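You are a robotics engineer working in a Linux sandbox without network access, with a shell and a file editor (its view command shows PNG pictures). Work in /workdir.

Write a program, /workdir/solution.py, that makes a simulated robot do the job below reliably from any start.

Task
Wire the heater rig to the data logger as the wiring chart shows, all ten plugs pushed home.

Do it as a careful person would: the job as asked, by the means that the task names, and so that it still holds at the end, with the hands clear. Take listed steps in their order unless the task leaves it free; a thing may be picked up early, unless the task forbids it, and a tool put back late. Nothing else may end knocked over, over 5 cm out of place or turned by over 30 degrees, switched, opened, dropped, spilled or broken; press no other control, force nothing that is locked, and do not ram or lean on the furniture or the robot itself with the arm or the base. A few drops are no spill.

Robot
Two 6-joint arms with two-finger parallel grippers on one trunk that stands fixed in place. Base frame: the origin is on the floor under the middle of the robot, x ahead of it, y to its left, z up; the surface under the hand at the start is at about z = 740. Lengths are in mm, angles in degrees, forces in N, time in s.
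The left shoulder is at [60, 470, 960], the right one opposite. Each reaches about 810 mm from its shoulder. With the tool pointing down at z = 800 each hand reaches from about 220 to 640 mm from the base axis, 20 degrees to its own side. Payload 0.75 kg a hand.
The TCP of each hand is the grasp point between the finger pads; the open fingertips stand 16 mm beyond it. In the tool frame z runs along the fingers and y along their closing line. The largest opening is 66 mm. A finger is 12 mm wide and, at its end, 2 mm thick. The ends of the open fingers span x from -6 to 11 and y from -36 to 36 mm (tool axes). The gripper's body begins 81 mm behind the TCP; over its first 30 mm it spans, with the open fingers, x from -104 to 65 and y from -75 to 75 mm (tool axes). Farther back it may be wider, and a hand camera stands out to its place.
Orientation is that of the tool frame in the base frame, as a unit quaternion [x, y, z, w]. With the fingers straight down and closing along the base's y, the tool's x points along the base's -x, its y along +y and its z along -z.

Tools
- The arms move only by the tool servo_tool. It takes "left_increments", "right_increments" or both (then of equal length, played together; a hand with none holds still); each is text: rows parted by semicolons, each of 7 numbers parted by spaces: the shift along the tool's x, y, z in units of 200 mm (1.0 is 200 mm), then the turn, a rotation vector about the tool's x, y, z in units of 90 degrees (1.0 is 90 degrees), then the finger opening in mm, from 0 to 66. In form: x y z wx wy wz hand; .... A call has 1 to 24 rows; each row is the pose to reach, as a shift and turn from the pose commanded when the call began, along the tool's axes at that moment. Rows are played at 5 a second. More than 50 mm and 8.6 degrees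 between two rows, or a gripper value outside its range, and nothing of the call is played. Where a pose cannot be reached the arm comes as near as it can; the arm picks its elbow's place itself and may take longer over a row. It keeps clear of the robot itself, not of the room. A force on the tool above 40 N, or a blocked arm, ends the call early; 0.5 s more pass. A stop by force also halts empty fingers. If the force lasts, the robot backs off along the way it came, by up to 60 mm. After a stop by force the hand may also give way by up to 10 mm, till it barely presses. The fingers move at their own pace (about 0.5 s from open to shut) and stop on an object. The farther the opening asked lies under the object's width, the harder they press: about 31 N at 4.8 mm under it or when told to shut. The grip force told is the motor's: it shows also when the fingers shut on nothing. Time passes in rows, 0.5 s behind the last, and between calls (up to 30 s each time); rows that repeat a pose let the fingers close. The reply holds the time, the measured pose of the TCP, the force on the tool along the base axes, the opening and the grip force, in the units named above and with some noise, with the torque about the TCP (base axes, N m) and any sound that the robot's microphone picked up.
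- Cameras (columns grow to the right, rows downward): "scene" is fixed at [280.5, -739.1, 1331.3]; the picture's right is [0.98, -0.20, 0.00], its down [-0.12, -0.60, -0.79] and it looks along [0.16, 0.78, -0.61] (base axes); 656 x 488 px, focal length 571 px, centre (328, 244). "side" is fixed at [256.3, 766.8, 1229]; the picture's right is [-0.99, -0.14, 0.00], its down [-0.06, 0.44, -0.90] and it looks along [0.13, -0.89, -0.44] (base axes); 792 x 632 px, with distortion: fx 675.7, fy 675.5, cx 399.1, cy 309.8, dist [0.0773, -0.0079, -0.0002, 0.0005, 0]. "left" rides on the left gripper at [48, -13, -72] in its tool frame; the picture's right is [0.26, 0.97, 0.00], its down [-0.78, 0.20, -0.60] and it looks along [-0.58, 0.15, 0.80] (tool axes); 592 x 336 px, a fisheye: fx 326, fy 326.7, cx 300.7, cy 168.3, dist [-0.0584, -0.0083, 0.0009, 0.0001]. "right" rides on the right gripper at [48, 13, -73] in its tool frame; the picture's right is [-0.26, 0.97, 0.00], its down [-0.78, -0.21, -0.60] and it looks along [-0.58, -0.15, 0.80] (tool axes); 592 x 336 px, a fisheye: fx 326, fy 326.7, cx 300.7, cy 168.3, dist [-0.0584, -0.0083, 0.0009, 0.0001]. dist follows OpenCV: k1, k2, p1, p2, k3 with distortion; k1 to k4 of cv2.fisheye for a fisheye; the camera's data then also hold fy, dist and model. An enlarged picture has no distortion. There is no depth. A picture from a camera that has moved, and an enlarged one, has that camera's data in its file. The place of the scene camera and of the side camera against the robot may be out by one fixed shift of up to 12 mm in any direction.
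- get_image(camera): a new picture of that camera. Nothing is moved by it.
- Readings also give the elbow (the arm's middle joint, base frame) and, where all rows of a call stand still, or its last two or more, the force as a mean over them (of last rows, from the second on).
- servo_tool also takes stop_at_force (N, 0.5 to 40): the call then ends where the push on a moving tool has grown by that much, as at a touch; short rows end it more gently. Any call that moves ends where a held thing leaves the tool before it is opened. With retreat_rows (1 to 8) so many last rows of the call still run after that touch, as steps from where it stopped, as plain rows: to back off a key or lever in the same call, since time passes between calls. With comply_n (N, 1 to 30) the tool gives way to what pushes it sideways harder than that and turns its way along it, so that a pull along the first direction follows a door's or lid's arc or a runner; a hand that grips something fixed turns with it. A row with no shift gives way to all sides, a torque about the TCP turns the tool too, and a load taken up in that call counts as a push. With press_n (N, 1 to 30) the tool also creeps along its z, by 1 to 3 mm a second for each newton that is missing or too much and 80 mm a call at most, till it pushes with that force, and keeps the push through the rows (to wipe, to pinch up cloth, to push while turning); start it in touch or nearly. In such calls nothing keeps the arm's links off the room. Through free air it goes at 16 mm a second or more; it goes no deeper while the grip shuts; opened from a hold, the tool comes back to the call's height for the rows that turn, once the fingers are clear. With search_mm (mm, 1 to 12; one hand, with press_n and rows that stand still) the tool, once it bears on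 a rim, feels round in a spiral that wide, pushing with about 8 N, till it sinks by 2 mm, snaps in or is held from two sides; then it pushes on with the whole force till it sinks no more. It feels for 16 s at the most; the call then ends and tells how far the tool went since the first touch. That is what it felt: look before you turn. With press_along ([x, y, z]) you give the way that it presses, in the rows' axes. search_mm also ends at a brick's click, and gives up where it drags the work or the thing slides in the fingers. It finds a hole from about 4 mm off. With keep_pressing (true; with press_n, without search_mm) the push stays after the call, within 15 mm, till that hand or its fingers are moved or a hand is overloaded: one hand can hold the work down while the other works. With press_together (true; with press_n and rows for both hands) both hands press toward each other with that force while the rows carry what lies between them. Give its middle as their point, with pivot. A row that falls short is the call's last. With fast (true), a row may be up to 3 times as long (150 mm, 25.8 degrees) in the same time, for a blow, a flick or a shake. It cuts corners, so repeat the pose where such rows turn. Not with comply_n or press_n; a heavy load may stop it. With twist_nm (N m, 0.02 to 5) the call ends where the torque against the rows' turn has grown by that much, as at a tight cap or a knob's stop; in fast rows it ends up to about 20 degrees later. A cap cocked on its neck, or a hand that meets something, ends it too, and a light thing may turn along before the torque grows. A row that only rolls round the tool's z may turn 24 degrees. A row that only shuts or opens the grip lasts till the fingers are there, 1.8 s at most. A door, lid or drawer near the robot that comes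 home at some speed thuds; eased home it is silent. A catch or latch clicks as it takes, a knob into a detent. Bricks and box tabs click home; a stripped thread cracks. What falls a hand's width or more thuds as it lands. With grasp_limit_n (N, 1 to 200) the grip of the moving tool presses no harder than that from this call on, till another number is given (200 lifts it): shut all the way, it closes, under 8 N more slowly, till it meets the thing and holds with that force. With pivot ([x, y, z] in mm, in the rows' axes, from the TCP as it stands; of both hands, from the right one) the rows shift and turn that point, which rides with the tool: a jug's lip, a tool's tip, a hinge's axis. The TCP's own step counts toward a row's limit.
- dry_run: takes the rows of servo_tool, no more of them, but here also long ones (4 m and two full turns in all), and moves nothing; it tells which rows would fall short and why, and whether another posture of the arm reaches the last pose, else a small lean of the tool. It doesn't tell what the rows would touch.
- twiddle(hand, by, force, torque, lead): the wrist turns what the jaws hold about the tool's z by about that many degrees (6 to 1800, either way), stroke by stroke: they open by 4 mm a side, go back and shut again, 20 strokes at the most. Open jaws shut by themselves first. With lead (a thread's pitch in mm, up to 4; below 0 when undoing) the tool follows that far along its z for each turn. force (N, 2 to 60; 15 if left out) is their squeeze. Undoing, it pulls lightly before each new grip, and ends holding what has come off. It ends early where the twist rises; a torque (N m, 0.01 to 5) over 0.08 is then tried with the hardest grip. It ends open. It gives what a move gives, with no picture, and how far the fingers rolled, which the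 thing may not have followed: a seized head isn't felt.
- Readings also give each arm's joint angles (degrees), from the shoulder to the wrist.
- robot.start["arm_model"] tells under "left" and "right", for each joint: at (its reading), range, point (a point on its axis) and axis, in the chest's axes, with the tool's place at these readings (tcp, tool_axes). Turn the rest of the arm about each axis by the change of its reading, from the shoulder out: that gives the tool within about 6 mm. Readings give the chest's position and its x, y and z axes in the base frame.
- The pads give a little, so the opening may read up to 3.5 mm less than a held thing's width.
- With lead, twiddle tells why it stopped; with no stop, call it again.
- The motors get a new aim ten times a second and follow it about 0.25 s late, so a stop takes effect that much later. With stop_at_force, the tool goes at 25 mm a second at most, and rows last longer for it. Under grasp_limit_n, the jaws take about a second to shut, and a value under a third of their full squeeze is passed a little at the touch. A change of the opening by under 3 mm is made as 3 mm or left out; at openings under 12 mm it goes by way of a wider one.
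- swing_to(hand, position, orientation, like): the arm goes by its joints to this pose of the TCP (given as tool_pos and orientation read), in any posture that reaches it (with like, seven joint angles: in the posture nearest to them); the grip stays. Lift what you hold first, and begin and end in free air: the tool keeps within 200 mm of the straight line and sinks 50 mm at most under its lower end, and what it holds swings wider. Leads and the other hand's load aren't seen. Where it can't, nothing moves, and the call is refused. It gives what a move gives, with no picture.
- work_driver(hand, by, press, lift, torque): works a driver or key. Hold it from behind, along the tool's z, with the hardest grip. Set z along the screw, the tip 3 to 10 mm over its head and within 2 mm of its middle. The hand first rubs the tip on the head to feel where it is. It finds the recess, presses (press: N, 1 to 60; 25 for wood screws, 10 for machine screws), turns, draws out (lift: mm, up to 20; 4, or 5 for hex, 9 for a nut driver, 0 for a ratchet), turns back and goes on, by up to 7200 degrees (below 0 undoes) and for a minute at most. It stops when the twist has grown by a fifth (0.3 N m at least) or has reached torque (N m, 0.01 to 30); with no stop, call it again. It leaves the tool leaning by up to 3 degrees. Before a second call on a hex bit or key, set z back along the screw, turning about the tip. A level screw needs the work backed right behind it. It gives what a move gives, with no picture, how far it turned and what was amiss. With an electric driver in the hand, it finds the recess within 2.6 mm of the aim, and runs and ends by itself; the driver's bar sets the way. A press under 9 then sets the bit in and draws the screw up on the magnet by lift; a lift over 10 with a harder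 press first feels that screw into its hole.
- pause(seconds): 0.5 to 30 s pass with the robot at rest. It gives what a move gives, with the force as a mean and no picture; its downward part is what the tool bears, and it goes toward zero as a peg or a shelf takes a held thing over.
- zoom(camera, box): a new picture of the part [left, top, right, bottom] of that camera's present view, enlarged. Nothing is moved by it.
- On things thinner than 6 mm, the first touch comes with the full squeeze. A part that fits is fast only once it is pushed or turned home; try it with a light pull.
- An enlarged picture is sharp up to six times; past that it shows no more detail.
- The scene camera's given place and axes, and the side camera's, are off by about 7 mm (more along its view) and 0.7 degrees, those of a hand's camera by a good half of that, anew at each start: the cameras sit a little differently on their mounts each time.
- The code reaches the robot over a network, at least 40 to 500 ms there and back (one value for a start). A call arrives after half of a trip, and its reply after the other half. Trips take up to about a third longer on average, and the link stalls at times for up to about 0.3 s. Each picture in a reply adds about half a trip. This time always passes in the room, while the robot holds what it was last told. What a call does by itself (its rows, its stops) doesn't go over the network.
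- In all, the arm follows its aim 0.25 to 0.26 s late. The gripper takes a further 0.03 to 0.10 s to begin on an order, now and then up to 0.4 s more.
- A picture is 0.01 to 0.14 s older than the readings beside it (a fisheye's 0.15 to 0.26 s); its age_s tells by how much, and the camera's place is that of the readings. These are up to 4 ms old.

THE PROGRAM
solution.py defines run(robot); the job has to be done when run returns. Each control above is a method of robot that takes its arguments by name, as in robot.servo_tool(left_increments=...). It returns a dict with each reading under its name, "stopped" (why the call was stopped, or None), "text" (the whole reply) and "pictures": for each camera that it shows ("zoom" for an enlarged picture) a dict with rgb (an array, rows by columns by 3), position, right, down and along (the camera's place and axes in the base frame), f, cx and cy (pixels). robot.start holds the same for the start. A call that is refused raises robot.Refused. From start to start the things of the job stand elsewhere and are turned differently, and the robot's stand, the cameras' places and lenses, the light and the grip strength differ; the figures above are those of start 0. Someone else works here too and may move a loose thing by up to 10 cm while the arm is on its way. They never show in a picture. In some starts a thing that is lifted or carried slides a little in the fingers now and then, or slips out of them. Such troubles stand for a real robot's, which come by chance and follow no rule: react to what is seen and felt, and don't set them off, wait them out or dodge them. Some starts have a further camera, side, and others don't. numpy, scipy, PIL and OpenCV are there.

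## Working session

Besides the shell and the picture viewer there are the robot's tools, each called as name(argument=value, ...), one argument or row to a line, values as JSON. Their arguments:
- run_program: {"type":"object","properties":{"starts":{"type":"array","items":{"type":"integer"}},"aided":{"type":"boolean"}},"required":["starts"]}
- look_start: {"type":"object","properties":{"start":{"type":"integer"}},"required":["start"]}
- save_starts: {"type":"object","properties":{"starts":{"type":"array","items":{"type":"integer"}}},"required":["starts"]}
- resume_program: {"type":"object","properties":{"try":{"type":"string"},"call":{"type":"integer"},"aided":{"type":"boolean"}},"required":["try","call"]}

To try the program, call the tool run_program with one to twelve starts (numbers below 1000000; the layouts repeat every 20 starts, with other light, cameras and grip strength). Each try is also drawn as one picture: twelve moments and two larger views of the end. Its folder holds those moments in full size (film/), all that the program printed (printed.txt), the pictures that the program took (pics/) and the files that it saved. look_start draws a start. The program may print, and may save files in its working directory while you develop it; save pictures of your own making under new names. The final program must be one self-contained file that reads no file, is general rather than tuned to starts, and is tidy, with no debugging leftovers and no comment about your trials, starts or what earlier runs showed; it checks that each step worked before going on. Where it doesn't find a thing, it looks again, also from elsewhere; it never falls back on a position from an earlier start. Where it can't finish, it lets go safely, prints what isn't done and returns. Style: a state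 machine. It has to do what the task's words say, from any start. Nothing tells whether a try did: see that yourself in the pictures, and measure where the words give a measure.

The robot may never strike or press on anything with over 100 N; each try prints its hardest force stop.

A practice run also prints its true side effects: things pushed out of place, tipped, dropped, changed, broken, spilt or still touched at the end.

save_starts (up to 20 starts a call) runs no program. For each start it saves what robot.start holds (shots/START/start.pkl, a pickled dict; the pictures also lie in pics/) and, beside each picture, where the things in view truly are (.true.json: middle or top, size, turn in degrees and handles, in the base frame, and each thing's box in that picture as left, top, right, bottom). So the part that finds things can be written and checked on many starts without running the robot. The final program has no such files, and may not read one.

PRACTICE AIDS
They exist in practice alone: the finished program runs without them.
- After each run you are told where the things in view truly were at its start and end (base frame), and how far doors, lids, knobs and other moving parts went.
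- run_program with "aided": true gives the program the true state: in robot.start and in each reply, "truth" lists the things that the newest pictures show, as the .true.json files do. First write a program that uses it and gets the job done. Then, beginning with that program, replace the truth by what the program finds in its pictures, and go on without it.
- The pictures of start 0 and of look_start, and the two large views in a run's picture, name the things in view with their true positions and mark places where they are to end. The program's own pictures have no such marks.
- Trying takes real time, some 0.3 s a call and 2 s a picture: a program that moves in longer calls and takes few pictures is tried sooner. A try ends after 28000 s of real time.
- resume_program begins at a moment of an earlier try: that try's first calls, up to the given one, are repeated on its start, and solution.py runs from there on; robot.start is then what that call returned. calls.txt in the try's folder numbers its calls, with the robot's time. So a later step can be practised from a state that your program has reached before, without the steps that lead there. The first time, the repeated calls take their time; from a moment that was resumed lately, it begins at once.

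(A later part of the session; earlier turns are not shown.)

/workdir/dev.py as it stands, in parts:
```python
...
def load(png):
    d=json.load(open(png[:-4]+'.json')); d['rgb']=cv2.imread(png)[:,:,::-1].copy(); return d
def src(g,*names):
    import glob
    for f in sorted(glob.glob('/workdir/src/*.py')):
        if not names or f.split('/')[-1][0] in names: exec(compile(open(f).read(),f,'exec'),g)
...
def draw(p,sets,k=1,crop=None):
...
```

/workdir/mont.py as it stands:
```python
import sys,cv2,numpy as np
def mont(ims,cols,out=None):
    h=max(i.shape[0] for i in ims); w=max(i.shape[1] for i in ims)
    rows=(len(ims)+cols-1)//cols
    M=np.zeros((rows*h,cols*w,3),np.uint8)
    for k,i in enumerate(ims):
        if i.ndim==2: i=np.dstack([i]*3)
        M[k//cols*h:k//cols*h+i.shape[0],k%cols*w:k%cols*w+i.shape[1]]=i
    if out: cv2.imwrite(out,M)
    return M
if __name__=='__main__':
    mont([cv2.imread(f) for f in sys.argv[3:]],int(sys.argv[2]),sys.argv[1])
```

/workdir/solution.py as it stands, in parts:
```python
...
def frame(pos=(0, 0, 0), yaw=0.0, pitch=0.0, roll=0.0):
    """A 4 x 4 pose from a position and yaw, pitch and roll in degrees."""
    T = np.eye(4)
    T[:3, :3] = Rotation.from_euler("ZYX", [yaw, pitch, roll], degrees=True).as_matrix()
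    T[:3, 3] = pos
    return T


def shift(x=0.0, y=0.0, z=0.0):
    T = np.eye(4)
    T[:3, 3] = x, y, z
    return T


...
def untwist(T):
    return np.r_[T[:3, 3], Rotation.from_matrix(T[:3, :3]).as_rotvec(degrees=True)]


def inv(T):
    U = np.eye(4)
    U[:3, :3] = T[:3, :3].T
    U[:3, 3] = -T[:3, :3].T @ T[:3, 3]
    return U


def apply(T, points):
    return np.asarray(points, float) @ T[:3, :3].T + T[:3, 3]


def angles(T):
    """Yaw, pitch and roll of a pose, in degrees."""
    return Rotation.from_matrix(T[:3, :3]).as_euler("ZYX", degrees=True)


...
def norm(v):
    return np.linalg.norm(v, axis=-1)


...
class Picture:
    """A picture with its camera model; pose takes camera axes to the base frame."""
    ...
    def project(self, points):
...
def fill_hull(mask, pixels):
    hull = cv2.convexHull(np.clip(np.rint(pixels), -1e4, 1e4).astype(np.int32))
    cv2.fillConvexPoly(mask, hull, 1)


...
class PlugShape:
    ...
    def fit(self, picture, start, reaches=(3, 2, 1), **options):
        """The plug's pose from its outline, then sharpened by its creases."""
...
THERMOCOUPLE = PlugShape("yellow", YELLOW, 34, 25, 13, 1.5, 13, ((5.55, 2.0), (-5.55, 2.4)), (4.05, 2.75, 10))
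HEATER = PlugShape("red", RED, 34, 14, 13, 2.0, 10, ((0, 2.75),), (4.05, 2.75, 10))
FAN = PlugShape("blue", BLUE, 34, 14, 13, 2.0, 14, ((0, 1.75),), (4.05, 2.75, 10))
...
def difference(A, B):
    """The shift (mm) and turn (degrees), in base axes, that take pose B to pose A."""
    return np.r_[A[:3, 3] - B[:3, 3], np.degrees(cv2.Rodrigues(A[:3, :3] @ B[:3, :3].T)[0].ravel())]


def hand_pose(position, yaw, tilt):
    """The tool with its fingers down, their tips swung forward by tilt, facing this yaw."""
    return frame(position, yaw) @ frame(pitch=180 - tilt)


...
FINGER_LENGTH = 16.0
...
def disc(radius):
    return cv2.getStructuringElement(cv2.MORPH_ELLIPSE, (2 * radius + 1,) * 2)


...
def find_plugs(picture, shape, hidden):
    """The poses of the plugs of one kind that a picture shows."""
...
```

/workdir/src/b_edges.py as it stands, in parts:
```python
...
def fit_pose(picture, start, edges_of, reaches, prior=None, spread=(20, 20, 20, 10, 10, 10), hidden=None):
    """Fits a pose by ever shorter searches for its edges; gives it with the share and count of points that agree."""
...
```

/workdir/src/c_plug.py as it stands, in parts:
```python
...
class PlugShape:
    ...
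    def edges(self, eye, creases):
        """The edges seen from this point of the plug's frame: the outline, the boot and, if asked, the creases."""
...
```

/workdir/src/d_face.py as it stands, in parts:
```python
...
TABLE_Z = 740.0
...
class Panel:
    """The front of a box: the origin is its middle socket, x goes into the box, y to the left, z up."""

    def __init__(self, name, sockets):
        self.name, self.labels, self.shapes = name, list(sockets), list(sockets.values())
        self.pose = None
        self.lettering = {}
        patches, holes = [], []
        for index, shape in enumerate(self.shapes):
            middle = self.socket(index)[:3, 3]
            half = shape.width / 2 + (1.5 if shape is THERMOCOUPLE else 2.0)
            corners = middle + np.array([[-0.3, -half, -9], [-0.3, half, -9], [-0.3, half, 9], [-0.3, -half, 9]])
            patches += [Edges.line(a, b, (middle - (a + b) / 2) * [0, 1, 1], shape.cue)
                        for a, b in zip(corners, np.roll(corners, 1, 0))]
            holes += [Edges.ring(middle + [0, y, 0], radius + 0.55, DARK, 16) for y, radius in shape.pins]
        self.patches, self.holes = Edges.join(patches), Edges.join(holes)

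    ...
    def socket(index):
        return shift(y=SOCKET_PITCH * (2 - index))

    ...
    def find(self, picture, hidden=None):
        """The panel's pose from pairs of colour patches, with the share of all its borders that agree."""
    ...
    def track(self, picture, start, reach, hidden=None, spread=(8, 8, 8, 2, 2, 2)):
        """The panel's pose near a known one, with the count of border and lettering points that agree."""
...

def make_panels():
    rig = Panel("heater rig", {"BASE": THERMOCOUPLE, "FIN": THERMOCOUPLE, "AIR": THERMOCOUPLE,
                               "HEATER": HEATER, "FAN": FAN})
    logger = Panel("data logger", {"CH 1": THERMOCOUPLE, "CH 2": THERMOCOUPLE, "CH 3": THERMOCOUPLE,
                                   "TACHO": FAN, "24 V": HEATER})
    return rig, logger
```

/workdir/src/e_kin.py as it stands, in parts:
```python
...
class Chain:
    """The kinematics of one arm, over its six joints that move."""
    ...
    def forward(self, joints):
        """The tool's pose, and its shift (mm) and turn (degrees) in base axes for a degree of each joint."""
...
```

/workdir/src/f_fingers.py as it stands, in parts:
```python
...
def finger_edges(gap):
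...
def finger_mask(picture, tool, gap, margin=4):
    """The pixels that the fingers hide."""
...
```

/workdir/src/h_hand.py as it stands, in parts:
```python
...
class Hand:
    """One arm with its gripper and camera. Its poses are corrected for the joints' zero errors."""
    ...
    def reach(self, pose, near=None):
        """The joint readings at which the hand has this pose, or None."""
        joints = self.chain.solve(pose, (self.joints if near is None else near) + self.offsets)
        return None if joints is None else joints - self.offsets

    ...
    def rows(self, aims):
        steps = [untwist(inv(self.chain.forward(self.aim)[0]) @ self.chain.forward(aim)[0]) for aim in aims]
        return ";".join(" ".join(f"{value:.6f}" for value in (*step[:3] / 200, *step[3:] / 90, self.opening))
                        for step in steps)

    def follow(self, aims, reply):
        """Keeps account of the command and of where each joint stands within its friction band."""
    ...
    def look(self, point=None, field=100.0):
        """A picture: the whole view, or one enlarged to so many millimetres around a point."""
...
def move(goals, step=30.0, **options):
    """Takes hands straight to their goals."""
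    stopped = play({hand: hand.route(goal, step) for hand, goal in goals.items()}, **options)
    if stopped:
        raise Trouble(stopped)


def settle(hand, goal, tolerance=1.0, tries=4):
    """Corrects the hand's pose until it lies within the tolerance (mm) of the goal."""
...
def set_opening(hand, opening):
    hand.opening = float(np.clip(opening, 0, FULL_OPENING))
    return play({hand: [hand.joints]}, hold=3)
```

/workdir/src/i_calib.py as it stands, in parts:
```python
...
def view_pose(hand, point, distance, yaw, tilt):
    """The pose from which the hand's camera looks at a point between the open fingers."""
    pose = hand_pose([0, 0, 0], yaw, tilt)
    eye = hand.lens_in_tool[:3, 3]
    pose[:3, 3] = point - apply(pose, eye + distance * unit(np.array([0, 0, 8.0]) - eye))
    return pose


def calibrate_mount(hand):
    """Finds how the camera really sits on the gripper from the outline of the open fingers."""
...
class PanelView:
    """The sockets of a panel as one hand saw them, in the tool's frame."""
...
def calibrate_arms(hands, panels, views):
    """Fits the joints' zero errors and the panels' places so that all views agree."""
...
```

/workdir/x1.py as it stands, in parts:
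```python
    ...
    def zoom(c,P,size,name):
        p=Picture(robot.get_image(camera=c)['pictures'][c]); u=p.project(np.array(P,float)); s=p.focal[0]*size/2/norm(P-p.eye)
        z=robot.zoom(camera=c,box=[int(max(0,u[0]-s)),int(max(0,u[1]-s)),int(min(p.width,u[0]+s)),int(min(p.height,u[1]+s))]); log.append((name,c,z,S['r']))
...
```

```bash
cd /workdir
cat > src/j_bench.py <<'E'


# ---------------------------------------------------------------- keeping clear of the boxes

def hand_points(gap):
    """Points on the outside of the gripper, in the tool frame."""
    points = []
    for side in (1, -1):
        for back in (0, 12, 25, 40, 55, 75, 95):
            flare = min(back, 58)
            points += [(x, side * (gap / 2 + 1.8 + 0.46 * flare), FINGER_LENGTH - back)
                       for x in (-1.8 - 0.2 * flare, 8.2 + 0.2 * flare)]
    points += itertools.product((-27, 0, 27), (-75, -50, -25, 0, 25, 50, 75), (-81, -110))
    points += itertools.product((-104, -78, -52), (-25, 0, 25), (-81, -125))
    points += itertools.product((45, 66), (-30, 0, 30), (-66, -110))
    points += itertools.product((-35, 35), (-45, 45), (-140, -170, -200))
    return np.array(points, float)


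def clearance(panels, points):
    """The least distance from these points to the boxes; below zero within one."""
    least = np.inf
    for panel in panels:
        local = apply(inv(panel.pose), points)
        for low, high in panel.blocks:
            beyond = np.maximum(low - local, local - high)
            least = min(least, (norm(np.maximum(beyond, 0)) + np.minimum(beyond.max(1), 0)).min())
    return least
E
python3 - <<'E'
s=open('/workdir/src/d_face.py').read()
s=s.replace('''def __init__(self, name, sockets):
        self.name, self.labels, self.shapes = name, list(sockets), list(sockets.values())
''','''def __init__(self, name, sockets, blocks):
        self.name, self.labels, self.shapes = name, list(sockets), list(sockets.values())
        self.blocks = np.array(blocks, float)
''')
s=s[:s.index('def make_panels')]+'''def make_panels():
    case = [((0, -120, -40), (110, 120, 46)), ((4, -130, -40), (110, 130, -32))]
    heat_sink = [((10, 35, 40), (90, 115, 100))]
    rig = Panel("heater rig", {"BASE": THERMOCOUPLE, "FIN": THERMOCOUPLE, "AIR": THERMOCOUPLE,
                               "HEATER": HEATER, "FAN": FAN}, case + heat_sink)
    logger = Panel("data logger", {"CH 1": THERMOCOUPLE, "CH 2": THERMOCOUPLE, "CH 3": THERMOCOUPLE,
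                                   "TACHO": FAN, "24 V": HEATER}, case)
    return rig, logger
'''
open('/workdir/src/d_face.py','w').write(s)
E
cat > xlib.py <<'E'
import pickle
class Spy:
    def __init__(s,robot): s.r=robot; s.log=[]; s.start=robot.start; s.Refused=robot.Refused; s.n=0
    def __getattr__(s,n):
        def f(**k):
            r=getattr(s.r,n)(**k); s.last=r; s.n+=1; return r
        return f
def setup(robot):
    hands=[Hand(robot,'left'),Hand(robot,'right')]; panels=make_panels(); views=[]
    move({h:park(h) for h in hands})
    move({h:hand_pose([380,h.side*330,900],0,-20) for h in hands})
    for h in hands: calibrate_mount(h)
    for h,panel in zip(hands,panels):
        move({h:hand_pose([350,h.side*140-20,910],0,15)})
        p=h.look(); panel.pose,share=panel.find(p,p.hidden)
        move({h:park(h)})
    for h,own in zip(hands,panels):
        other=panels[1-panels.index(own)]
        for panel,dist,yaw,tilt in ((own,300,-35,10),(own,280,0,-5),(own,260,25,15),(own,240,0,25),(other,350,-50,25)):
            c=panel.pose[:3,3]
            try: move({h:view_pose(h,c,dist,yaw*h.side,tilt)},hold=2)
            except Trouble as e: print(e); continue
            p=h.look(c,260); pose,share=panel.find(p,p.hidden)
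            if share>.5:
                pose,n=panel.track(p,pose,1,p.hidden,(20,20,20,10,10,10)); views.append(PanelView(h,panel,p,pose))
        move({h:park(h)})
    print('rms',calibrate_arms(hands,panels,views),[h.offsets for h in hands],[(p.pose[:3,3],angles(p.pose)[0].round(1)) for p in panels])
    return hands,panels
park=lambda h:hand_pose([330,330*h.side,980],0,0)
E
cat > x5.py <<'E'
def run(robot):
    np.set_printoptions(precision=1,suppress=True,linewidth=200)
    robot=Spy(robot); LOG=[]; PUSH=[]
    hands,panels=setup(robot); sh=THERMOCOUPLE
    def keep(name,h,p,**k): LOG.append(dict(name=name,hand=h.name,rgb=p.rgb.astype(np.uint8),pose=p.pose,f=p.focal,c=p.centre,tool=h.pose,gap=h.gap,**k))
    G=shift(-25,0,12.5)@hand_pose([0,0,0],0,25); held={}
    try:
      for h,panel in zip(hands,panels):
        F=[]
        for y in (140,290):
            c=np.array([panel.pose[0,3]-150,h.side*y,TABLE_Z]); move({h:view_pose(h,c,330,0,-15)}); p=h.look(c,340); F+=[a for a,s in find_plugs(p,sh,p.hidden) if a[1,3]*h.side>0]
        P=min(F,key=lambda a:a[0,3]); P=frame(P[:3,3],angles(P)[0]); print(h.name,P[:3,3])
        h.opening=sh.width+30
        move({h:shift(z=110)@P@G})
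        for up in (50,20):
            goal=shift(z=up)@P@G; move({h:goal},step=15); settle(h,goal,1.5); p=h.look(apply(P,sh.middle),110)
            P,s=sh.fit(p,P,(5,3,2,1),hidden=p.hidden,spread=(5,5,5,2,2,5)); print(up,'err',difference(h.pose,goal),'plug',P[:3,3],angles(P),round(s,2)); keep('hover',h,p,plug=P)
            h.opening=sh.width+11
        settle(h,shift(z=14)@P@G); move({h:P@G},step=5); print('down',difference(h.pose,P@G),h.force); settle(h,P@G); print('down',difference(h.pose,P@G),h.force)
        set_opening(h,0); before=inv(h.pose)@P
        move({h:shift(z=25)@h.pose},step=8); p=h.look(apply(h.pose@before,sh.middle),80)
        Q,s=sh.fit(p,h.pose@before,(3,2,1),hidden=p.hidden,spread=(2,2,2,3,3,3)); held[h]=inv(h.pose)@Q; print('gap',h.gap,'in hand',untwist(inv(before)@held[h]),s); keep('held',h,p,plug=Q)
      S={h:panel.socket(i) for h,panel,i in zip(hands,panels,(0,1))}; PN=dict(zip(hands,panels))
      at=lambda h,x,z=0: PN[h].pose@S[h]@shift(x-sh.pin_length,0,z)@inv(held[h])
      move({h:at(h,-70,25) for h in hands},step=15); robot.get_image(camera='scene')
      for h in hands:
        panel=PN[h]
        def measure(name):
            p=h.look(apply(h.pose@held[h],[5,0,5]),100)
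            Q,s=sh.fit(p,h.pose@held[h],(1.5,1),hidden=p.hidden,spread=(.7,.7,.7,2,2,2)); held[h]=inv(h.pose)@Q
            m=np.zeros(p.hidden.shape,np.uint8); fill_hull(m,p.project(apply(Q,np.r_[sh.corners,sh.boot_points,[[sh.pin_length,y,z] for y in(-8,8) for z in(-2,2)]]))); hid=p.hidden|(cv2.dilate(m,disc(4))>0)
            A,n=panel.track(p,panel.pose,3,hid,(1.5,3,3,.5,.5,.5)); d=untwist(inv(panel.pose)@A)
            if n>40: panel.pose=A
            rel=untwist(inv(panel.pose@S[h])@Q@shift(sh.pin_length)); print(name,'tip',rel,'share %.2f'%s,n,'dpanel',d[:3],'F',h.force); keep(name,h,p,plug=Q,panel=panel.pose); return rel
        for x,z in ((-50,15),(-25,3),(-12,0),(-6,0),(-3,0)):
            move({h:at(h,x,z)},step=8); settle(h,at(h,x,z),1,2); measure(str(x))
        settle(h,at(h,-2,0),.4); measure('-2')
        q0=h.joints.copy(); T0=h.pose
        for k in range(1,16):
            aim=[h.reach(shift(x=3*k-2)@T0)]; aim=[aim[0]+(h.aim-h.joints if k==1 else lead)]; 
            if k==1: lead=h.aim-h.joints
            r=robot.servo_tool(**{h.name+'_increments':h.rows(aim*3)}); h.follow(aim,r); PUSH.append((h.name,h.aim,h.joints,h.force,r[h.name+'_torque']))
            snd=[l for l in r['text'].split('\n') if not l.startswith(('left','right','chest','clock'))]
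            print('cmd',3*k-2,'moved',difference(h.pose,T0),h.gap,snd,end=' '); rel=measure('push')
            if r['stopped'] or h.force[0]<-27: break
        if 'side' in robot.start['pictures']:
            u=Picture(robot.start['pictures']['side']).project(apply(panel.pose@S[h],[-20,0,0])); robot.zoom(camera='side',box=[int(u[0]-60),int(u[1]-60),int(u[0]+60),int(u[1]+60)])
        h.aim,aim=h.aim,[h.joints+lead]; r=robot.servo_tool(**{h.name+'_increments':h.rows([(h.aim+aim[0])/2]+aim*2)}); h.follow(aim,r); measure('relax')
        set_opening(h,sh.width+9); move({h:shift(z=30)@h.pose},step=8); h.opening=66; move({h:shift(-20,0,70)@h.pose})
      robot.get_image(camera='scene')
    finally:
      pickle.dump((robot.start['arm_model'],LOG,PUSH),open('log.pkl','wb'))
E
cat src/*.py xlib.py x5.py > solution.py
```

```text
(no output)
```

run_program(
  starts=[0],
)

```text
start 0: the program ran to its end; ended at 197 s after 178 calls; force stops 0; side effects: none; picture: runs/009_start0/film.png
truly, at the start (base frame, mm): thermocouple lead middle [314.0, -8.0, 742.0]; thermocouple plug middle [312.0, 242.0, 746.0], turned 0.0 degrees; thermocouple plug middle [315.0, -257.0, 746.0], turned -180.0 degrees; thermocouple lead middle [350.0, -82.0, 742.0]; thermocouple plug middle [358.0, 167.0, 746.0], turned 1.0 degrees; thermocouple plug middle [330.0, -330.0, 746.0], turned 175.0 degrees; thermocouple lead middle [395.0, 32.0, 742.0]; thermocouple plug middle [375.0, 280.0, 746.0], turned 4.0 degrees; thermocouple plug middle [412.0, -217.0, 746.0], turned -176.0 degrees; heater lead middle [438.0, -86.0, 743.0]; heater plug middle [491.0, 147.0, 746.0], turned -10.0 degrees; heater plug middle [425.0, -328.0, 746.0], turned 173.0 degrees; fan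 lead middle [459.0, 65.0, 742.0]; fan plug middle [450.0, 315.0, 746.0], turned 2.0 degrees; fan plug middle [471.0, -184.0, 746.0], turned -178.0 degrees
truly, at the end (base frame, mm): thermocouple lead middle [408.0, 50.0, 749.0]; thermocouple plug middle [518.0, 210.0, 776.0], turned -89.0 degrees; thermocouple plug middle [509.0, -110.0, 747.0], turned -95.0 degrees; thermocouple lead middle [350.0, -82.0, 743.0]; thermocouple plug middle [358.0, 167.0, 746.0], turned 1.0 degrees; thermocouple plug middle [330.0, -330.0, 747.0], turned 175.0 degrees; thermocouple lead middle [395.0, 32.0, 742.0]; thermocouple plug middle [375.0, 280.0, 746.0], turned 4.0 degrees; thermocouple plug middle [412.0, -217.0, 746.0], turned -176.0 degrees; heater lead middle [438.0, -86.0, 743.0]; heater plug middle [491.0, 147.0, 746.0], turned -10.0 degrees; heater plug middle [425.0, -328.0, 746.0], turned 173.0 degrees; fan lead middle [459.0, 65.0, 742.0]; fan plug middle [450.0, 315.0, 746.0], turned 2.0 degrees; fan plug middle [471.0, -184.0, 746.0], turned -178.0 degrees; wiring chart middle [748.0, -107.0, 906.0], turned -88.0 degrees
.2 -0.3  0.1 -0.1 -1.4  0.5] share 0.72 43 dpanel [-0.5  0.1  0.4] F [ 3.  -3.9 -3.4]
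-50 tip [-49.   -0.9  13.5  -0.1   0.5   0.4] share 0.17 75 dpanel [-1.2  0.7  0.9] F [ 3.8  2.7 -2.5]
-25 tip [-26.    0.5   2.6   0.2   0.1   0.1] share 0.13 60 dpanel [ 0.6 -0.2 -0.3] F [ 4.2  5.3 -4.1]
-12 tip [-13.3   0.2   0.1  -1.5   0.4   0.5] share 0.05 53 dpanel [0.6 0.1 0.2] F [-5.  -6.4  2. ]
-6 tip [-5.2  0.9  1.1  0.4 -0.7  0.1] share 0.06 33 dpanel [-0.5  0.8 -0.3] F [-4.6 -4.1  1.3]
-3 tip [-2.6  0.6 -0.5  0.2 -0.  -0.2] share 0.08 36 dpanel [ 1.1 -0.5 -1.2] F [-4.4 -4.8  1.6]
-2 tip [-1.6  0.9  2.1 -0.5  0.2  0.5] share 0.08 38 dpanel [ 1.1 -0.4 -0.8] F [-4.4 -4.8  1.9]
cmd 1 moved [ 0.7 -0.1  0.  -0.1 -0.  -0. ] 24.0 [] push tip [-2.4  1.4  3.  -0.5  0.4  1.2] share 0.10 42 dpanel [ 1.1 -0.5 -1.1] F [-5.5 -4.4  1.1]
cmd 4 moved [ 2.   0.3 -0.9 -0.3  0.1  0.1] 24.0 [] push tip [-1.3  2.2  2.2 -0.1  0.7  1.4] share 0.11 42 dpanel [ 0.   0.  -0.1] F [-9.9 -6.2  2.7]
cmd 7 moved [ 2.2  0.9 -1.8 -0.4  0.5  0.1] 24.0 [] push tip [-1.6  3.1  1.1  0.3  1.   1.7] share 0.16 39 dpanel [-0.2  0.1  0. ] F [-11.2  -6.9   3.5]
cmd 10 moved [ 2.1  2.4 -3.3 -0.6  0.7  0.3] 24.0 [] push tip [-1.   4.6 -0.8  0.5  1.5  1.9] share 0.17 50 dpanel [-0.8  0.1  0.4] F [-13.9  -7.5   3.1]
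cmd 13 moved [ 2.1  3.3 -4.2 -0.7  1.1  0.3] 24.0 [] push tip [-0.9  5.3 -1.7  0.3  1.7  1.7] share 0.14 51 dpanel [-0.3  0.2  0.1] F [-15.4  -9.3   4.6]
cmd 16 moved [ 2.3  5.1 -5.9 -0.8  1.4  0.5] 24.0 [] push tip [-0.7  7.5 -2.9 -1.7  1.3  2.5] share 0.08 40 dpanel [-0.6 -0.   0.1] F [-17.9  -9.3   4.5]
cmd 19 moved [ 2.4  6.8 -7.6 -1.   1.7  0.7] 24.0 [] push tip [ 0.3  9.2 -5.1 -1.9  1.6  2.4] share 0.09 50 dpanel [-0.9  0.   0.1] F [-17.7  -8.2   4.5]
cmd 22 moved [ 2.6  8.  -8.6 -1.1  2.   0.8] 24.0 [] push tip [ 0.7 10.4 -6.6 -1.4  2.1  2.3] share 0.10 56 dpanel [-0.2  0.   0.2] F [-21.7 -11.9   5.4]
cmd 25 moved [  2.5   9.8 -10.   -1.2   2.3   1. ] 24.0 [] push tip [ 0.6 12.  -8.2 -0.9  2.7  2.4] share 0.12 56 dpanel [ 0.1  0.2 -0.2] F [-24.  -11.8   5.7]
cmd 28 moved [  2.7  11.2 -11.3  -1.2   2.6   1.2] 24.0 [] push tip [  0.8  13.4 -10.1  -0.    3.2   2.2] share 0.20 54 dpanel [-0.3  0.1  0.2] F [-25.7 -12.4   6.3]
cmd 31 moved [  2.9  12.7 -12.4  -1.5   2.9   1.2] 24.0 [] push tip [  0.8  15.  -11.2  -0.2   3.6   2.5] share 0.22 51 dpanel [-0.   0.  -0.2] F [-28.3 -13.5   5.9]
relax tip [  0.4  15.8 -11.7  -0.2   3.8   3. ] share 0.21 50 dpanel [-0.2  0.   0.3] F [-6.1 -5.1  2. ]
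```

```bash
cd /workdir && head -n 36 runs/009_start0/printed.txt | cut -c1-190; cat > t.py <<'E'
from dev import *
src(globals())
am,LOG,PUSH=pickle.load(open('runs/009_start0/log.pkl','rb'))
def pic(l):
    p=Picture(dict(rgb=l['rgb'],position=l['pose'][:3,3],right=l['pose'][:3,0],down=l['pose'][:3,1],along=l['pose'][:3,2],f=l['f'][0],cx=l['c'][0]+.5,cy=l['c'][1]+.5)); return p
ims=[];sh=THERMOCOUPLE
for h in('left','right'):
    L=[l for l in LOG if l['hand']==h]
    for k in (2,3,8,-2):
        l=L[k];p=pic(l); sets=[(apply(l['plug'],sh.edges(apply(inv(l['plug']),p.eye),False).points),(255,0,255))]
        if 'panel' in l: sets.append((apply(l['panel'],make_panels()[h=='right'].patches.points),(0,255,0)))
        ims.append(draw(p,sets)[::-1,::-1])
mont([cv2.resize(i,None,fx=.8,fy=.8,interpolation=cv2.INTER_AREA) for i in ims],4,'v/a.png')
E
python3 t.py
```

```text
rms 0.38174150209259505 [array([ 1.5,  0. ,  0.2, -2.5, -0.8,  3.2]), array([ 0.4,  0.4, -0.4, -2.1,  1.3,  0.5])] [(array([535.5, 117.5, 776. ]), np.float64(-0.3)), (array([ 534.1, -172.7, 
left [310.5 256.1 750. ]
50 err [-0.2  1.2  0.5  0.3  0.1  0.2] plug [310.3 256.2 747. ] [90.1  0.2  0.2] 0.99
20 err [ 0.1 -0.5 -1.6 -0.2 -0.   0.1] plug [310.3 255.7 746.3] [90.1  0.1  0.3] 0.98
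down [ 1.7 -0.3 -0.1  0.2 -0.3 -0.4] [-2.2  3.5  2.6]
down [ 1.3  1.7 -0.   0.3 -0.4 -0.2] [-3.1  3.3  2.4]
gap 24.0 in hand [ 0.3 -1.2  0.8  0.3 -0.4  0.1] 0.9758064516129032
right [ 311.5 -274.   749.7]
50 err [ 0.6  0.7  0.2  0.3 -0.4  0.2] plug [ 313.5 -272.6  747.4] [-89.9   0.1  -0.5] 0.98
20 err [-0.9 -0.8 -0.8 -0.4  0.4 -0.1] plug [ 313.6 -272.4  746.8] [-89.9   0.1  -0.5] 0.98
down [0.4 0.3 2.4 0.  0.  0.3] [-4.2 -3.2  7. ]
down [ 0.3  0.4  0.8 -0.1 -0.2 -0.1] [-1.4 -1.1 18. ]
gap 24.0 in hand [-0.4  0.6 -0.2  0.9  0.2  1.1] 0.1746987951807229
-50 tip [-47.3  -1.   14.9  -0.7  -0.9   0.2] share 0.89 57 dpanel [-0.2 -0.1  0.2] F [ 1.9 -0.6  1.5]
-25 tip [-25.4  -0.4   2.6  -0.2  -0.1   0.3] share 0.96 59 dpanel [-0.  -0.1 -0. ] F [ 6.2 -3.6 -4.5]
-12 tip [-13.6   0.9  -0.5   0.4  -0.2  -0. ] share 0.79 55 dpanel [-0.1 -0.4 -0.2] F [-3.   3.2  1.8]
-6 tip [-6.1 -0.2 -0.7 -0.   0.1 -0.1] share 0.76 39 dpanel [-0.3 -0.3  0.6] F [-5.2  3.4  1.5]
-3 tip [-3.8 -0.4 -0.4 -0.1 -0.1 -0.1] share 0.75 39 dpanel [-0.5 -0.4  0.7] F [-3.6  2.5  2.4]
-2 tip [-2.8 -1.1 -0.8 -0.2  0.3  0.1] share 0.75 39 dpanel [-0.7 -0.7  0.9] F [ 5.9 -5.  -2.9]
cmd 1 moved [-0.1  0.   0.  -0.   0.  -0. ] 24.0 [] push tip [-2.8 -1.2 -0.7 -0.2  0.3  0.1] share 0.74 39 dpanel [-0.6 -0.3  0.8] F [ 3.6 -3.2 -3.3]
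cmd 4 moved [ 0.7  2.1  0.2 -0.1  0.2 -0.1] 24.0 [] push tip [-2.   0.4 -0.8 -0.4  0.3 -0.3] share 0.80 35 dpanel [-0.9 -0.5  0.9] F [-0.5 -2.1 -2.1]
cmd 7 moved [ 3.7  1.2  2.4 -0.4  0.1 -0.1] 24.0 [] push tip [ 1.  -0.1  1.3 -0.5  0.4 -0.1] share 0.77 37 dpanel [ 1.   0.1 -0.2] F [-2.   1.1 -1.6]
cmd 10 moved [ 3.9  1.   3.3 -0.4  0.3 -0.1] 24.0 [] push tip [ 1.2 -0.4  2.  -0.5  0.6 -0.1] share 0.75 37 dpanel [ 1.2  0.1 -0.2] F [-8.4  3.3 -1.5]
cmd 13 moved [ 4.4  0.7  2.4 -0.1  0.6  0. ] 24.0 [] push tip [ 1.7 -0.7  1.2 -0.3  1.   0. ] share 0.76 34 dpanel [ 1.1 -0.   0.1] F [-10.8   5.    0. ]
cmd 16 moved [ 7.2  1.   1.8  0.   0.7 -0.1] 24.0 [] push tip [ 4.5 -0.3 -0.  -0.2  2.2 -0.1] share 0.81 37 dpanel [ 1.2  0.  -0.1] F [-12.3   5.1   0.1]
cmd 19 moved [ 9.4  1.   2.1  0.   0.8 -0. ] 24.0 [] push tip [ 5.3 -0.4  0.2 -0.1  2.2  0.1] share 0.74 42 dpanel [ 1.3 -0.1 -0.2] F [-13.4   4.9   2.7]
cmd 22 moved [9.9 0.9 2.1 0.1 1.  0.1] 24.0 [] push tip [ 5.7 -0.3  0.1 -0.   2.4  0.3] share 0.74 42 dpanel [-0.   0.1  0.1] F [-17.8   7.8   4.7]
cmd 25 moved [12.   0.5  1.4  0.3  1.3  0.2] 24.0 [] push tip [ 7.4 -0.1 -0.1  0.2  1.4  0.6] share 0.72 47 dpanel [ 0.   0.1 -0.2] F [-21.    8.2   5.2]
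cmd 28 moved [12.7  0.5  0.3  0.5  1.6 -0. ] 24.0 [] push tip [ 8.1 -0.2 -0.2  0.3  0.1  0.6] share 0.72 45 dpanel [-0.1 -0.2  0. ] F [-23.9  10.3   6.1]
cmd 31 moved [13.3  0.5 -0.6  0.6  2.   0. ] 24.0 [] push tip [ 8.2 -0.2 -0.   0.3 -1.2  0.6] share 0.72 43 dpanel [ 0.2  0.1 -0. ] F [-27.1  11.7   9.1]
relax tip [ 8.2 -0.3  0.1 -0.1 -1.4  0.5] share 0.72 43 dpanel [-0.5  0.1  0.4] F [ 3.  -3.9 -3.4]
-50 tip [-49.   -0.9  13.5  -0.1   0.5   0.4] share 0.17 75 dpanel [-1.2  0.7  0.9] F [ 3.8  2.7 -2.5]
-25 tip [-26.    0.5   2.6   0.2   0.1   0.1] share 0.13 60 dpanel [ 0.6 -0.2 -0.3] F [ 4.2  5.3 -4.1]
-12 tip [-13.3   0.2   0.1  -1.5   0.4   0.5] share 0.05 53 dpanel [0.6 0.1 0.2] F [-5.  -6.4  2. ]
-6 tip [-5.2  0.9  1.1  0.4 -0.7  0.1] share 0.06 33 dpanel [-0.5  0.8 -0.3] F [-4.6 -4.1  1.3]
-3 tip [-2.6  0.6 -0.5  0.2 -0.  -0.2] share 0.08 36 dpanel [ 1.1 -0.5 -1.2] F [-4.4 -4.8  1.6]
```

View /workdir/v/a.png

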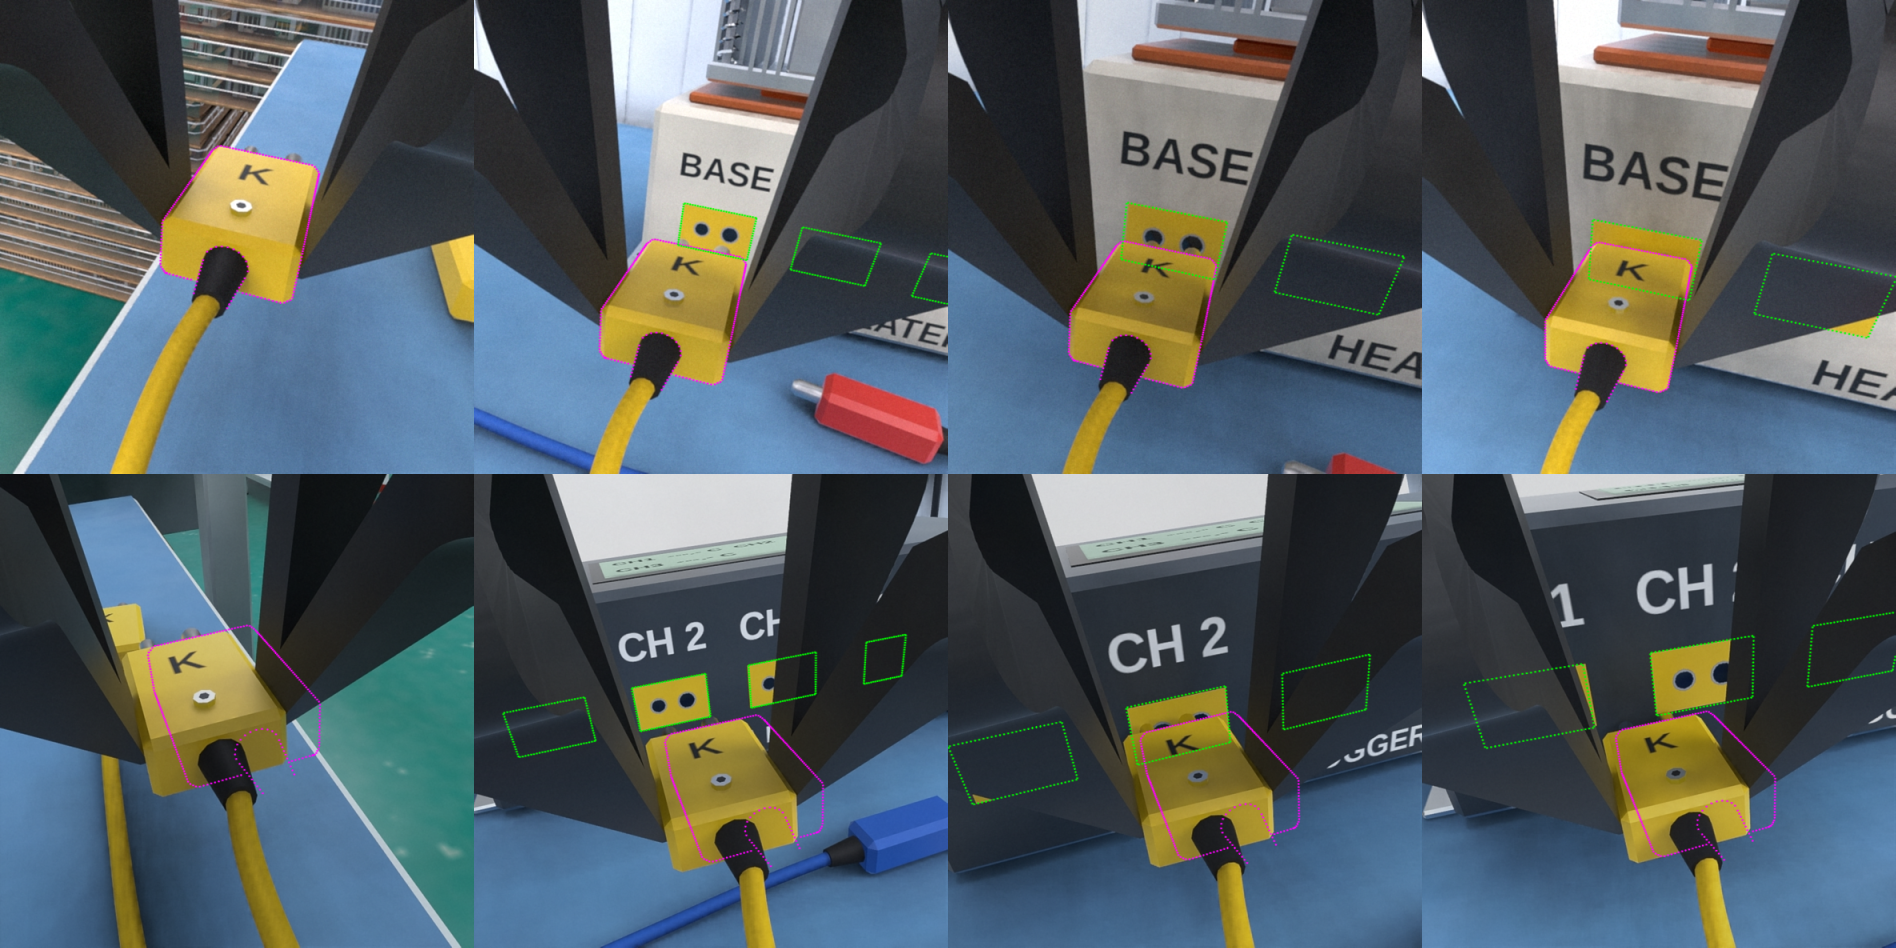

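```bash
cd /workdir && cat >> dev.py <<'E'
def pic(l,g):
    return g['Picture'](dict(rgb=l['rgb'],position=l['pose'][:3,3],right=l['pose'][:3,0],down=l['pose'][:3,1],along=l['pose'][:3,2],f=l['f'][0],cx=l['c'][0]+.5,cy=l['c'][1]+.5))
E
ls runs/009_start0/pics | tr '\n' ' ' | cut -c1-1500; cat > t.py <<'E'
from dev import *
src(globals())
am,LOG,PUSH=pickle.load(open('runs/009_start0/log.pkl','rb'))
ims=[];sh=THERMOCOUPLE
for h in('left','right'):
    L=[l for l in LOG if l['hand']==h]
    for k in (1,2):
        l=L[k];p=pic(l,globals()); ims.append(draw(p,[(apply(l['tool'],finger_edges(l['gap']).points),(255,0,255))])[::-1,::-1])
F=sorted(glob.glob('runs/009_start0/pics/*.png'))
for f in F:
    d=json.load(open(f[:-4]+'.json'))
    if d['position'][2]>1200 and d['position'][1]>500 and 'zoom' in f or 'scene' in f: print(f); ims.append(cv2.resize(cv2.imread(f),(592,592)))
mont([cv2.resize(i,None,fx=.8,fy=.8,interpolation=cv2.INTER_AREA) for i in ims[:8]],4,'v/a.png')
E
python3 t.py
```

```text
000_left.json 000_left.png 000_right.json 000_right.png 000_scene.json 000_scene.png 000_side.json 000_side.png 004_zoom.json 004_zoom.png 005_zoom.json 005_zoom.png 007_left.json 007_left.png 011_right.json 011_right.png 015_zoom.json 015_zoom.png 018_zoom.json 018_zoom.png 020_zoom.json 020_zoom.png 023_zoom.json 023_zoom.png 025_zoom.json 025_zoom.png 029_zoom.json 029_zoom.png 032_zoom.json 032_zoom.png 034_zoom.json 034_zoom.png 037_zoom.json 037_zoom.png 039_zoom.json 039_zoom.png 043_zoom.json 043_zoom.png 046_zoom.json 046_zoom.png 051_zoom.json 051_zoom.png 058_zoom.json 058_zoom.png 073_zoom.json 073_zoom.png 075_zoom.json 075_zoom.png 078_zoom.json 078_zoom.png 082_zoom.json 082_zoom.png 087_zoom.json 087_zoom.png 096_zoom.json 096_zoom.png 099_scene.json 099_scene.png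 103_zoom.json 103_zoom.png 108_zoom.json 108_zoom.png 112_zoom.json 112_zoom.png 114_zoom.json 114_zoom.png 117_zoom.json 117_zoom.png 122_zoom.json 122_zoom.png 124_zoom.json 124_zoom.png 127_zoom.json 127_zoom.png 129_zoom.json 129_zoom.png 131_zoom.json 131_zoom.png 133_zoom.json 133_zoom.png 135_zoom.json 135_zoom.png 137_zoom.json 137_zoom.png 140_zoom.json 140_zoom.png 142_zoom.json 142_zoom.png 144_zoom.json 144_zoom.png 146_zoom.json 146_zoom.png 147_zoom.json 147_zoom.png 149_zoom.json 149_zoom.png 157_zoom.json 157_zoom.png 162_zoom.json 162_zoom.png 165_zoom.json 165_zoom.png 167_zoom.json 167_zoom.png 170_zoom.json 170_zoom.png 176_zoom.json 176_zoom.png 178_zoom.json 178_zoom.png 180_zoo
runs/009_start0/pics/000_scene.png
runs/009_start0/pics/099_scene.png
runs/009_start0/pics/147_zoom.png
runs/009_start0/pics/200_zoom.png
runs/009_start0/pics/207_scene.png
```

View /workdir/v/a.png

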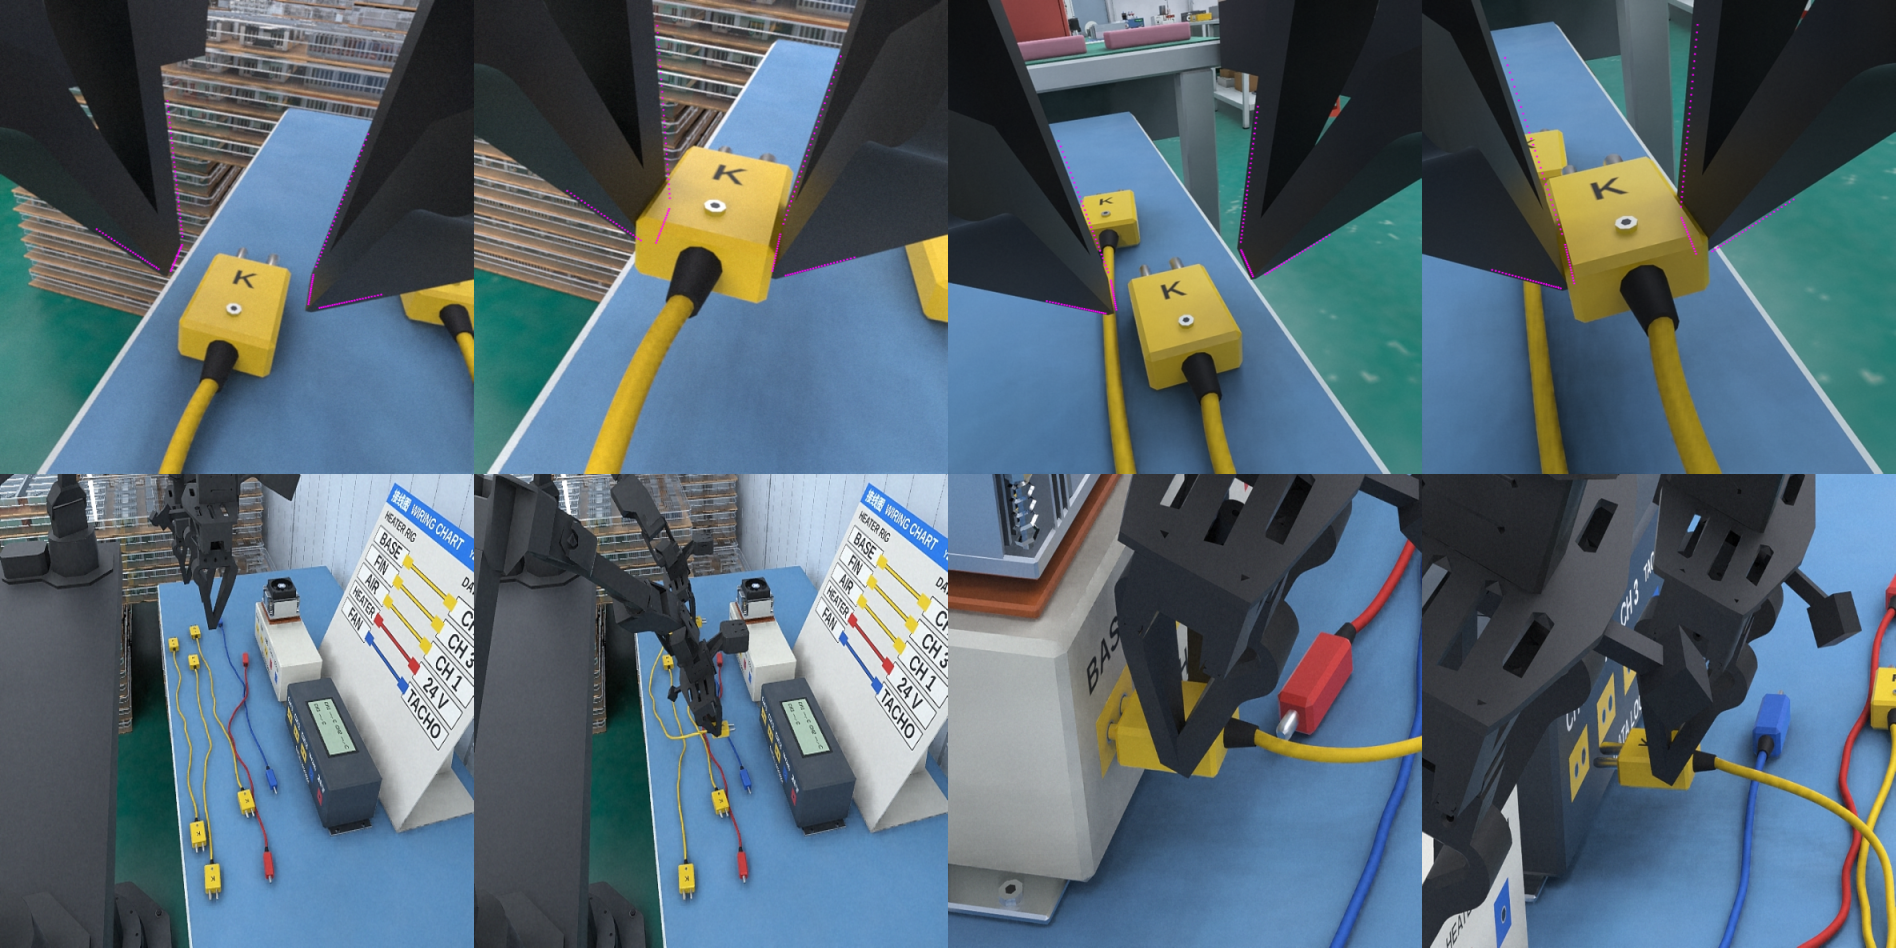

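```bash
cd /workdir && cat > t.py <<'E'
from dev import *
src(globals())
am,LOG,PUSH=pickle.load(open('runs/009_start0/log.pkl','rb'))
for h in('left','right'):
    ch=Chain(am[h],shift(z=960)); X=[];Y=[]
    for n,aim,q,F,M in PUSH:
        if n!=h: continue
        J=ch.forward(q)[1]; X.append(aim-q); Y.append(-(J[:3].T@F/1000/np.radians(1)+J[3:].T@np.array(M)))
    X=np.array(X);Y=np.array(Y)
    print(h,q,'last dq',X[-1],'tau',Y[-1],'M',M)
    print([ '%.2f(%.2f)'%(np.polyfit(X[:,j],Y[:,j],1)[0],np.corrcoef(X[:,j],Y[:,j])[0,1]) for j in range(6)])
sh=THERMOCOUPLE
for h in('left','right'):
  L=[l for l in LOG if l['hand']==h]
  for k in(0,1,2,3,6,8,12,-2,-1):
    l=L[k];p=pic(l,globals()); e=finger_edges(l['gap']); e=e[e.points[:,2]<(16 if k<2 else 2)]
    F,s,c=fit_pose(p,l['tool'],lambda _:e,(3,2,1,.6),spread=(.3,3,.3,.1,.1,.1))
    Q,s2=sh.fit(p,l['plug'],(6,4,3,2,1),hidden=finger_mask(p,l['tool'],l['gap']),spread=(4,4,4,4,4,4))
    print(h,l['name'],apply(inv(l['tool']),p.eye),'fingers',untwist(inv(l['tool'])@F)[:3],round(s,2),'plug in hand',untwist(inv(l['tool']@inv(shift(-25,0,12.5)@hand_pose([0,0,0],0,25)))@Q),round(s2,2))
E
python3 t.py
```

```text
left [ 44.82  46.47  75.05 -21.48  44.7   59.71] last dq [-1.44  0.46 -1.89 -1.76 -1.45  0.06] tau [-1.46 -0.13 -8.14 -1.2  -4.44 -0.19] M [0.07, -0.03, -0.06]
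['1.01(0.77)', '-0.03(-0.02)', '4.49(0.97)', '0.89(0.91)', '2.75(0.88)', '0.00(0.01)']
right [ 44.82  46.47  75.05 -21.48  44.7   59.71] last dq [-3.03 -0.32 -1.06 -1.89 -2.24 -0.19] tau [-4.3  -1.88 -8.24 -1.95 -4.76 -0.08] M [0.07, -0.03, -0.06]
['1.49(0.98)', '2.85(0.90)', '5.33(0.97)', '0.87(0.98)', '1.98(0.98)', '-0.17(-0.52)']
left hover [ 48.78 -11.94 -70.86] fingers [0.21 0.58 0.03] 0.93 plug in hand [ -1.42  -0.15 -53.59   0.17   0.52  -0.01] 0.99
left hover [ 49.43 -12.18 -70.57] fingers [0.74 0.41 0.39] 0.96 plug in hand [  0.23   0.05 -19.11   0.08  -0.36  -0.11] 0.98
left held [ 49.16 -12.18 -70.85] fingers [0.35 0.48 0.23] 0.95 plug in hand [-1.51  0.59  0.55  0.49  0.47  0.19] 0.98
left -50 [ 48.06 -12.43 -70.54] fingers [-0.41  0.08  0.06] 1.0 plug in hand [-0.28  0.23  0.48 -0.03  0.45  0.4 ] 0.89
left -6 [ 48.22 -12.69 -70.52] fingers [-0.35 -0.16  0.05] 0.71 plug in hand [-2.5  -1.5   3.47 -1.65 -1.59 -1.51] 0.62
left -2 [ 48.55 -12.39 -70.83] fingers [-0.19  0.19  0.06] 0.91 plug in hand [-0.94  0.27  0.81 -0.    0.42  0.4 ] 0.75
left push [ 48.37 -12.57 -70.4 ] fingers [-0.22 -0.06  0.12] 0.86 plug in hand [-0.7   0.05  0.61  0.03  0.37  0.28] 0.75
left push [ 48.28 -12.55 -70.57] fingers [-0.35  0.06  0.1 ] 0.81 plug in hand [ -2.16   0.04   9.08  -0.72 -13.03   0.22] 0.46
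left relax [ 48.33 -12.6  -70.67] fingers [-0.37  0.02  0.07] 0.82 plug in hand [ -2.43   0.25   9.43  -0.28 -13.36   0.75] 0.47
right hover [ 47.95  14.73 -70.22] fingers [0.09 1.02 0.07] 0.96 plug in hand [ -0.34   0.84 -52.31  -0.9   -0.19  -0.49] 0.98
right hover [ 47.84  14.45 -70.08] fingers [-0.12  0.69  0.2 ] 0.96 plug in hand [ -1.19   1.48 -19.95   0.4    0.36   0.11] 0.98
right held [ 47.71  14.63 -70.35] fingers [-0.17  0.89  0.09] 0.98 plug in hand [-0.85  1.31 -0.87  3.15  1.81  7.79] 0.33
right -50 [ 48.63  14.03 -70.58] fingers [-0.    1.22 -0.02] 0.53 plug in hand [-0.81 -0.1  -1.27 -0.78 -0.53 -0.4 ] 0.98
right -6 [ 48.24  14.36 -70.47] fingers [0.65 1.39 0.1 ] 0.07 plug in hand [-0.6   0.52 -1.2  -0.71 -0.45 -0.25] 0.82
right -2 [ 48.39  14.3  -70.74] fingers [0.3  0.34 0.13] 0.43 plug in hand [-0.85  0.29 -1.06 -0.77 -0.37 -0.33] 0.8
right push [ 48.41  13.83 -70.58] fingers [0.   1.14 0.  ] 0.34 plug in hand [-0.86 -0.04 -1.25 -0.58 -0.42 -0.26] 0.8
right push [ 48.46  13.99 -70.53] fingers [0.5  0.15 0.32] 0.71 plug in hand [-0.85  0.15 -1.18 -0.52 -0.65 -0.29] 0.97
right relax [ 48.7   13.95 -70.56] fingers [0.62 0.02 0.33] 0.72 plug in hand [-1.04 -0.04 -1.13 -0.67 -0.7  -0.34] 0.98
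```

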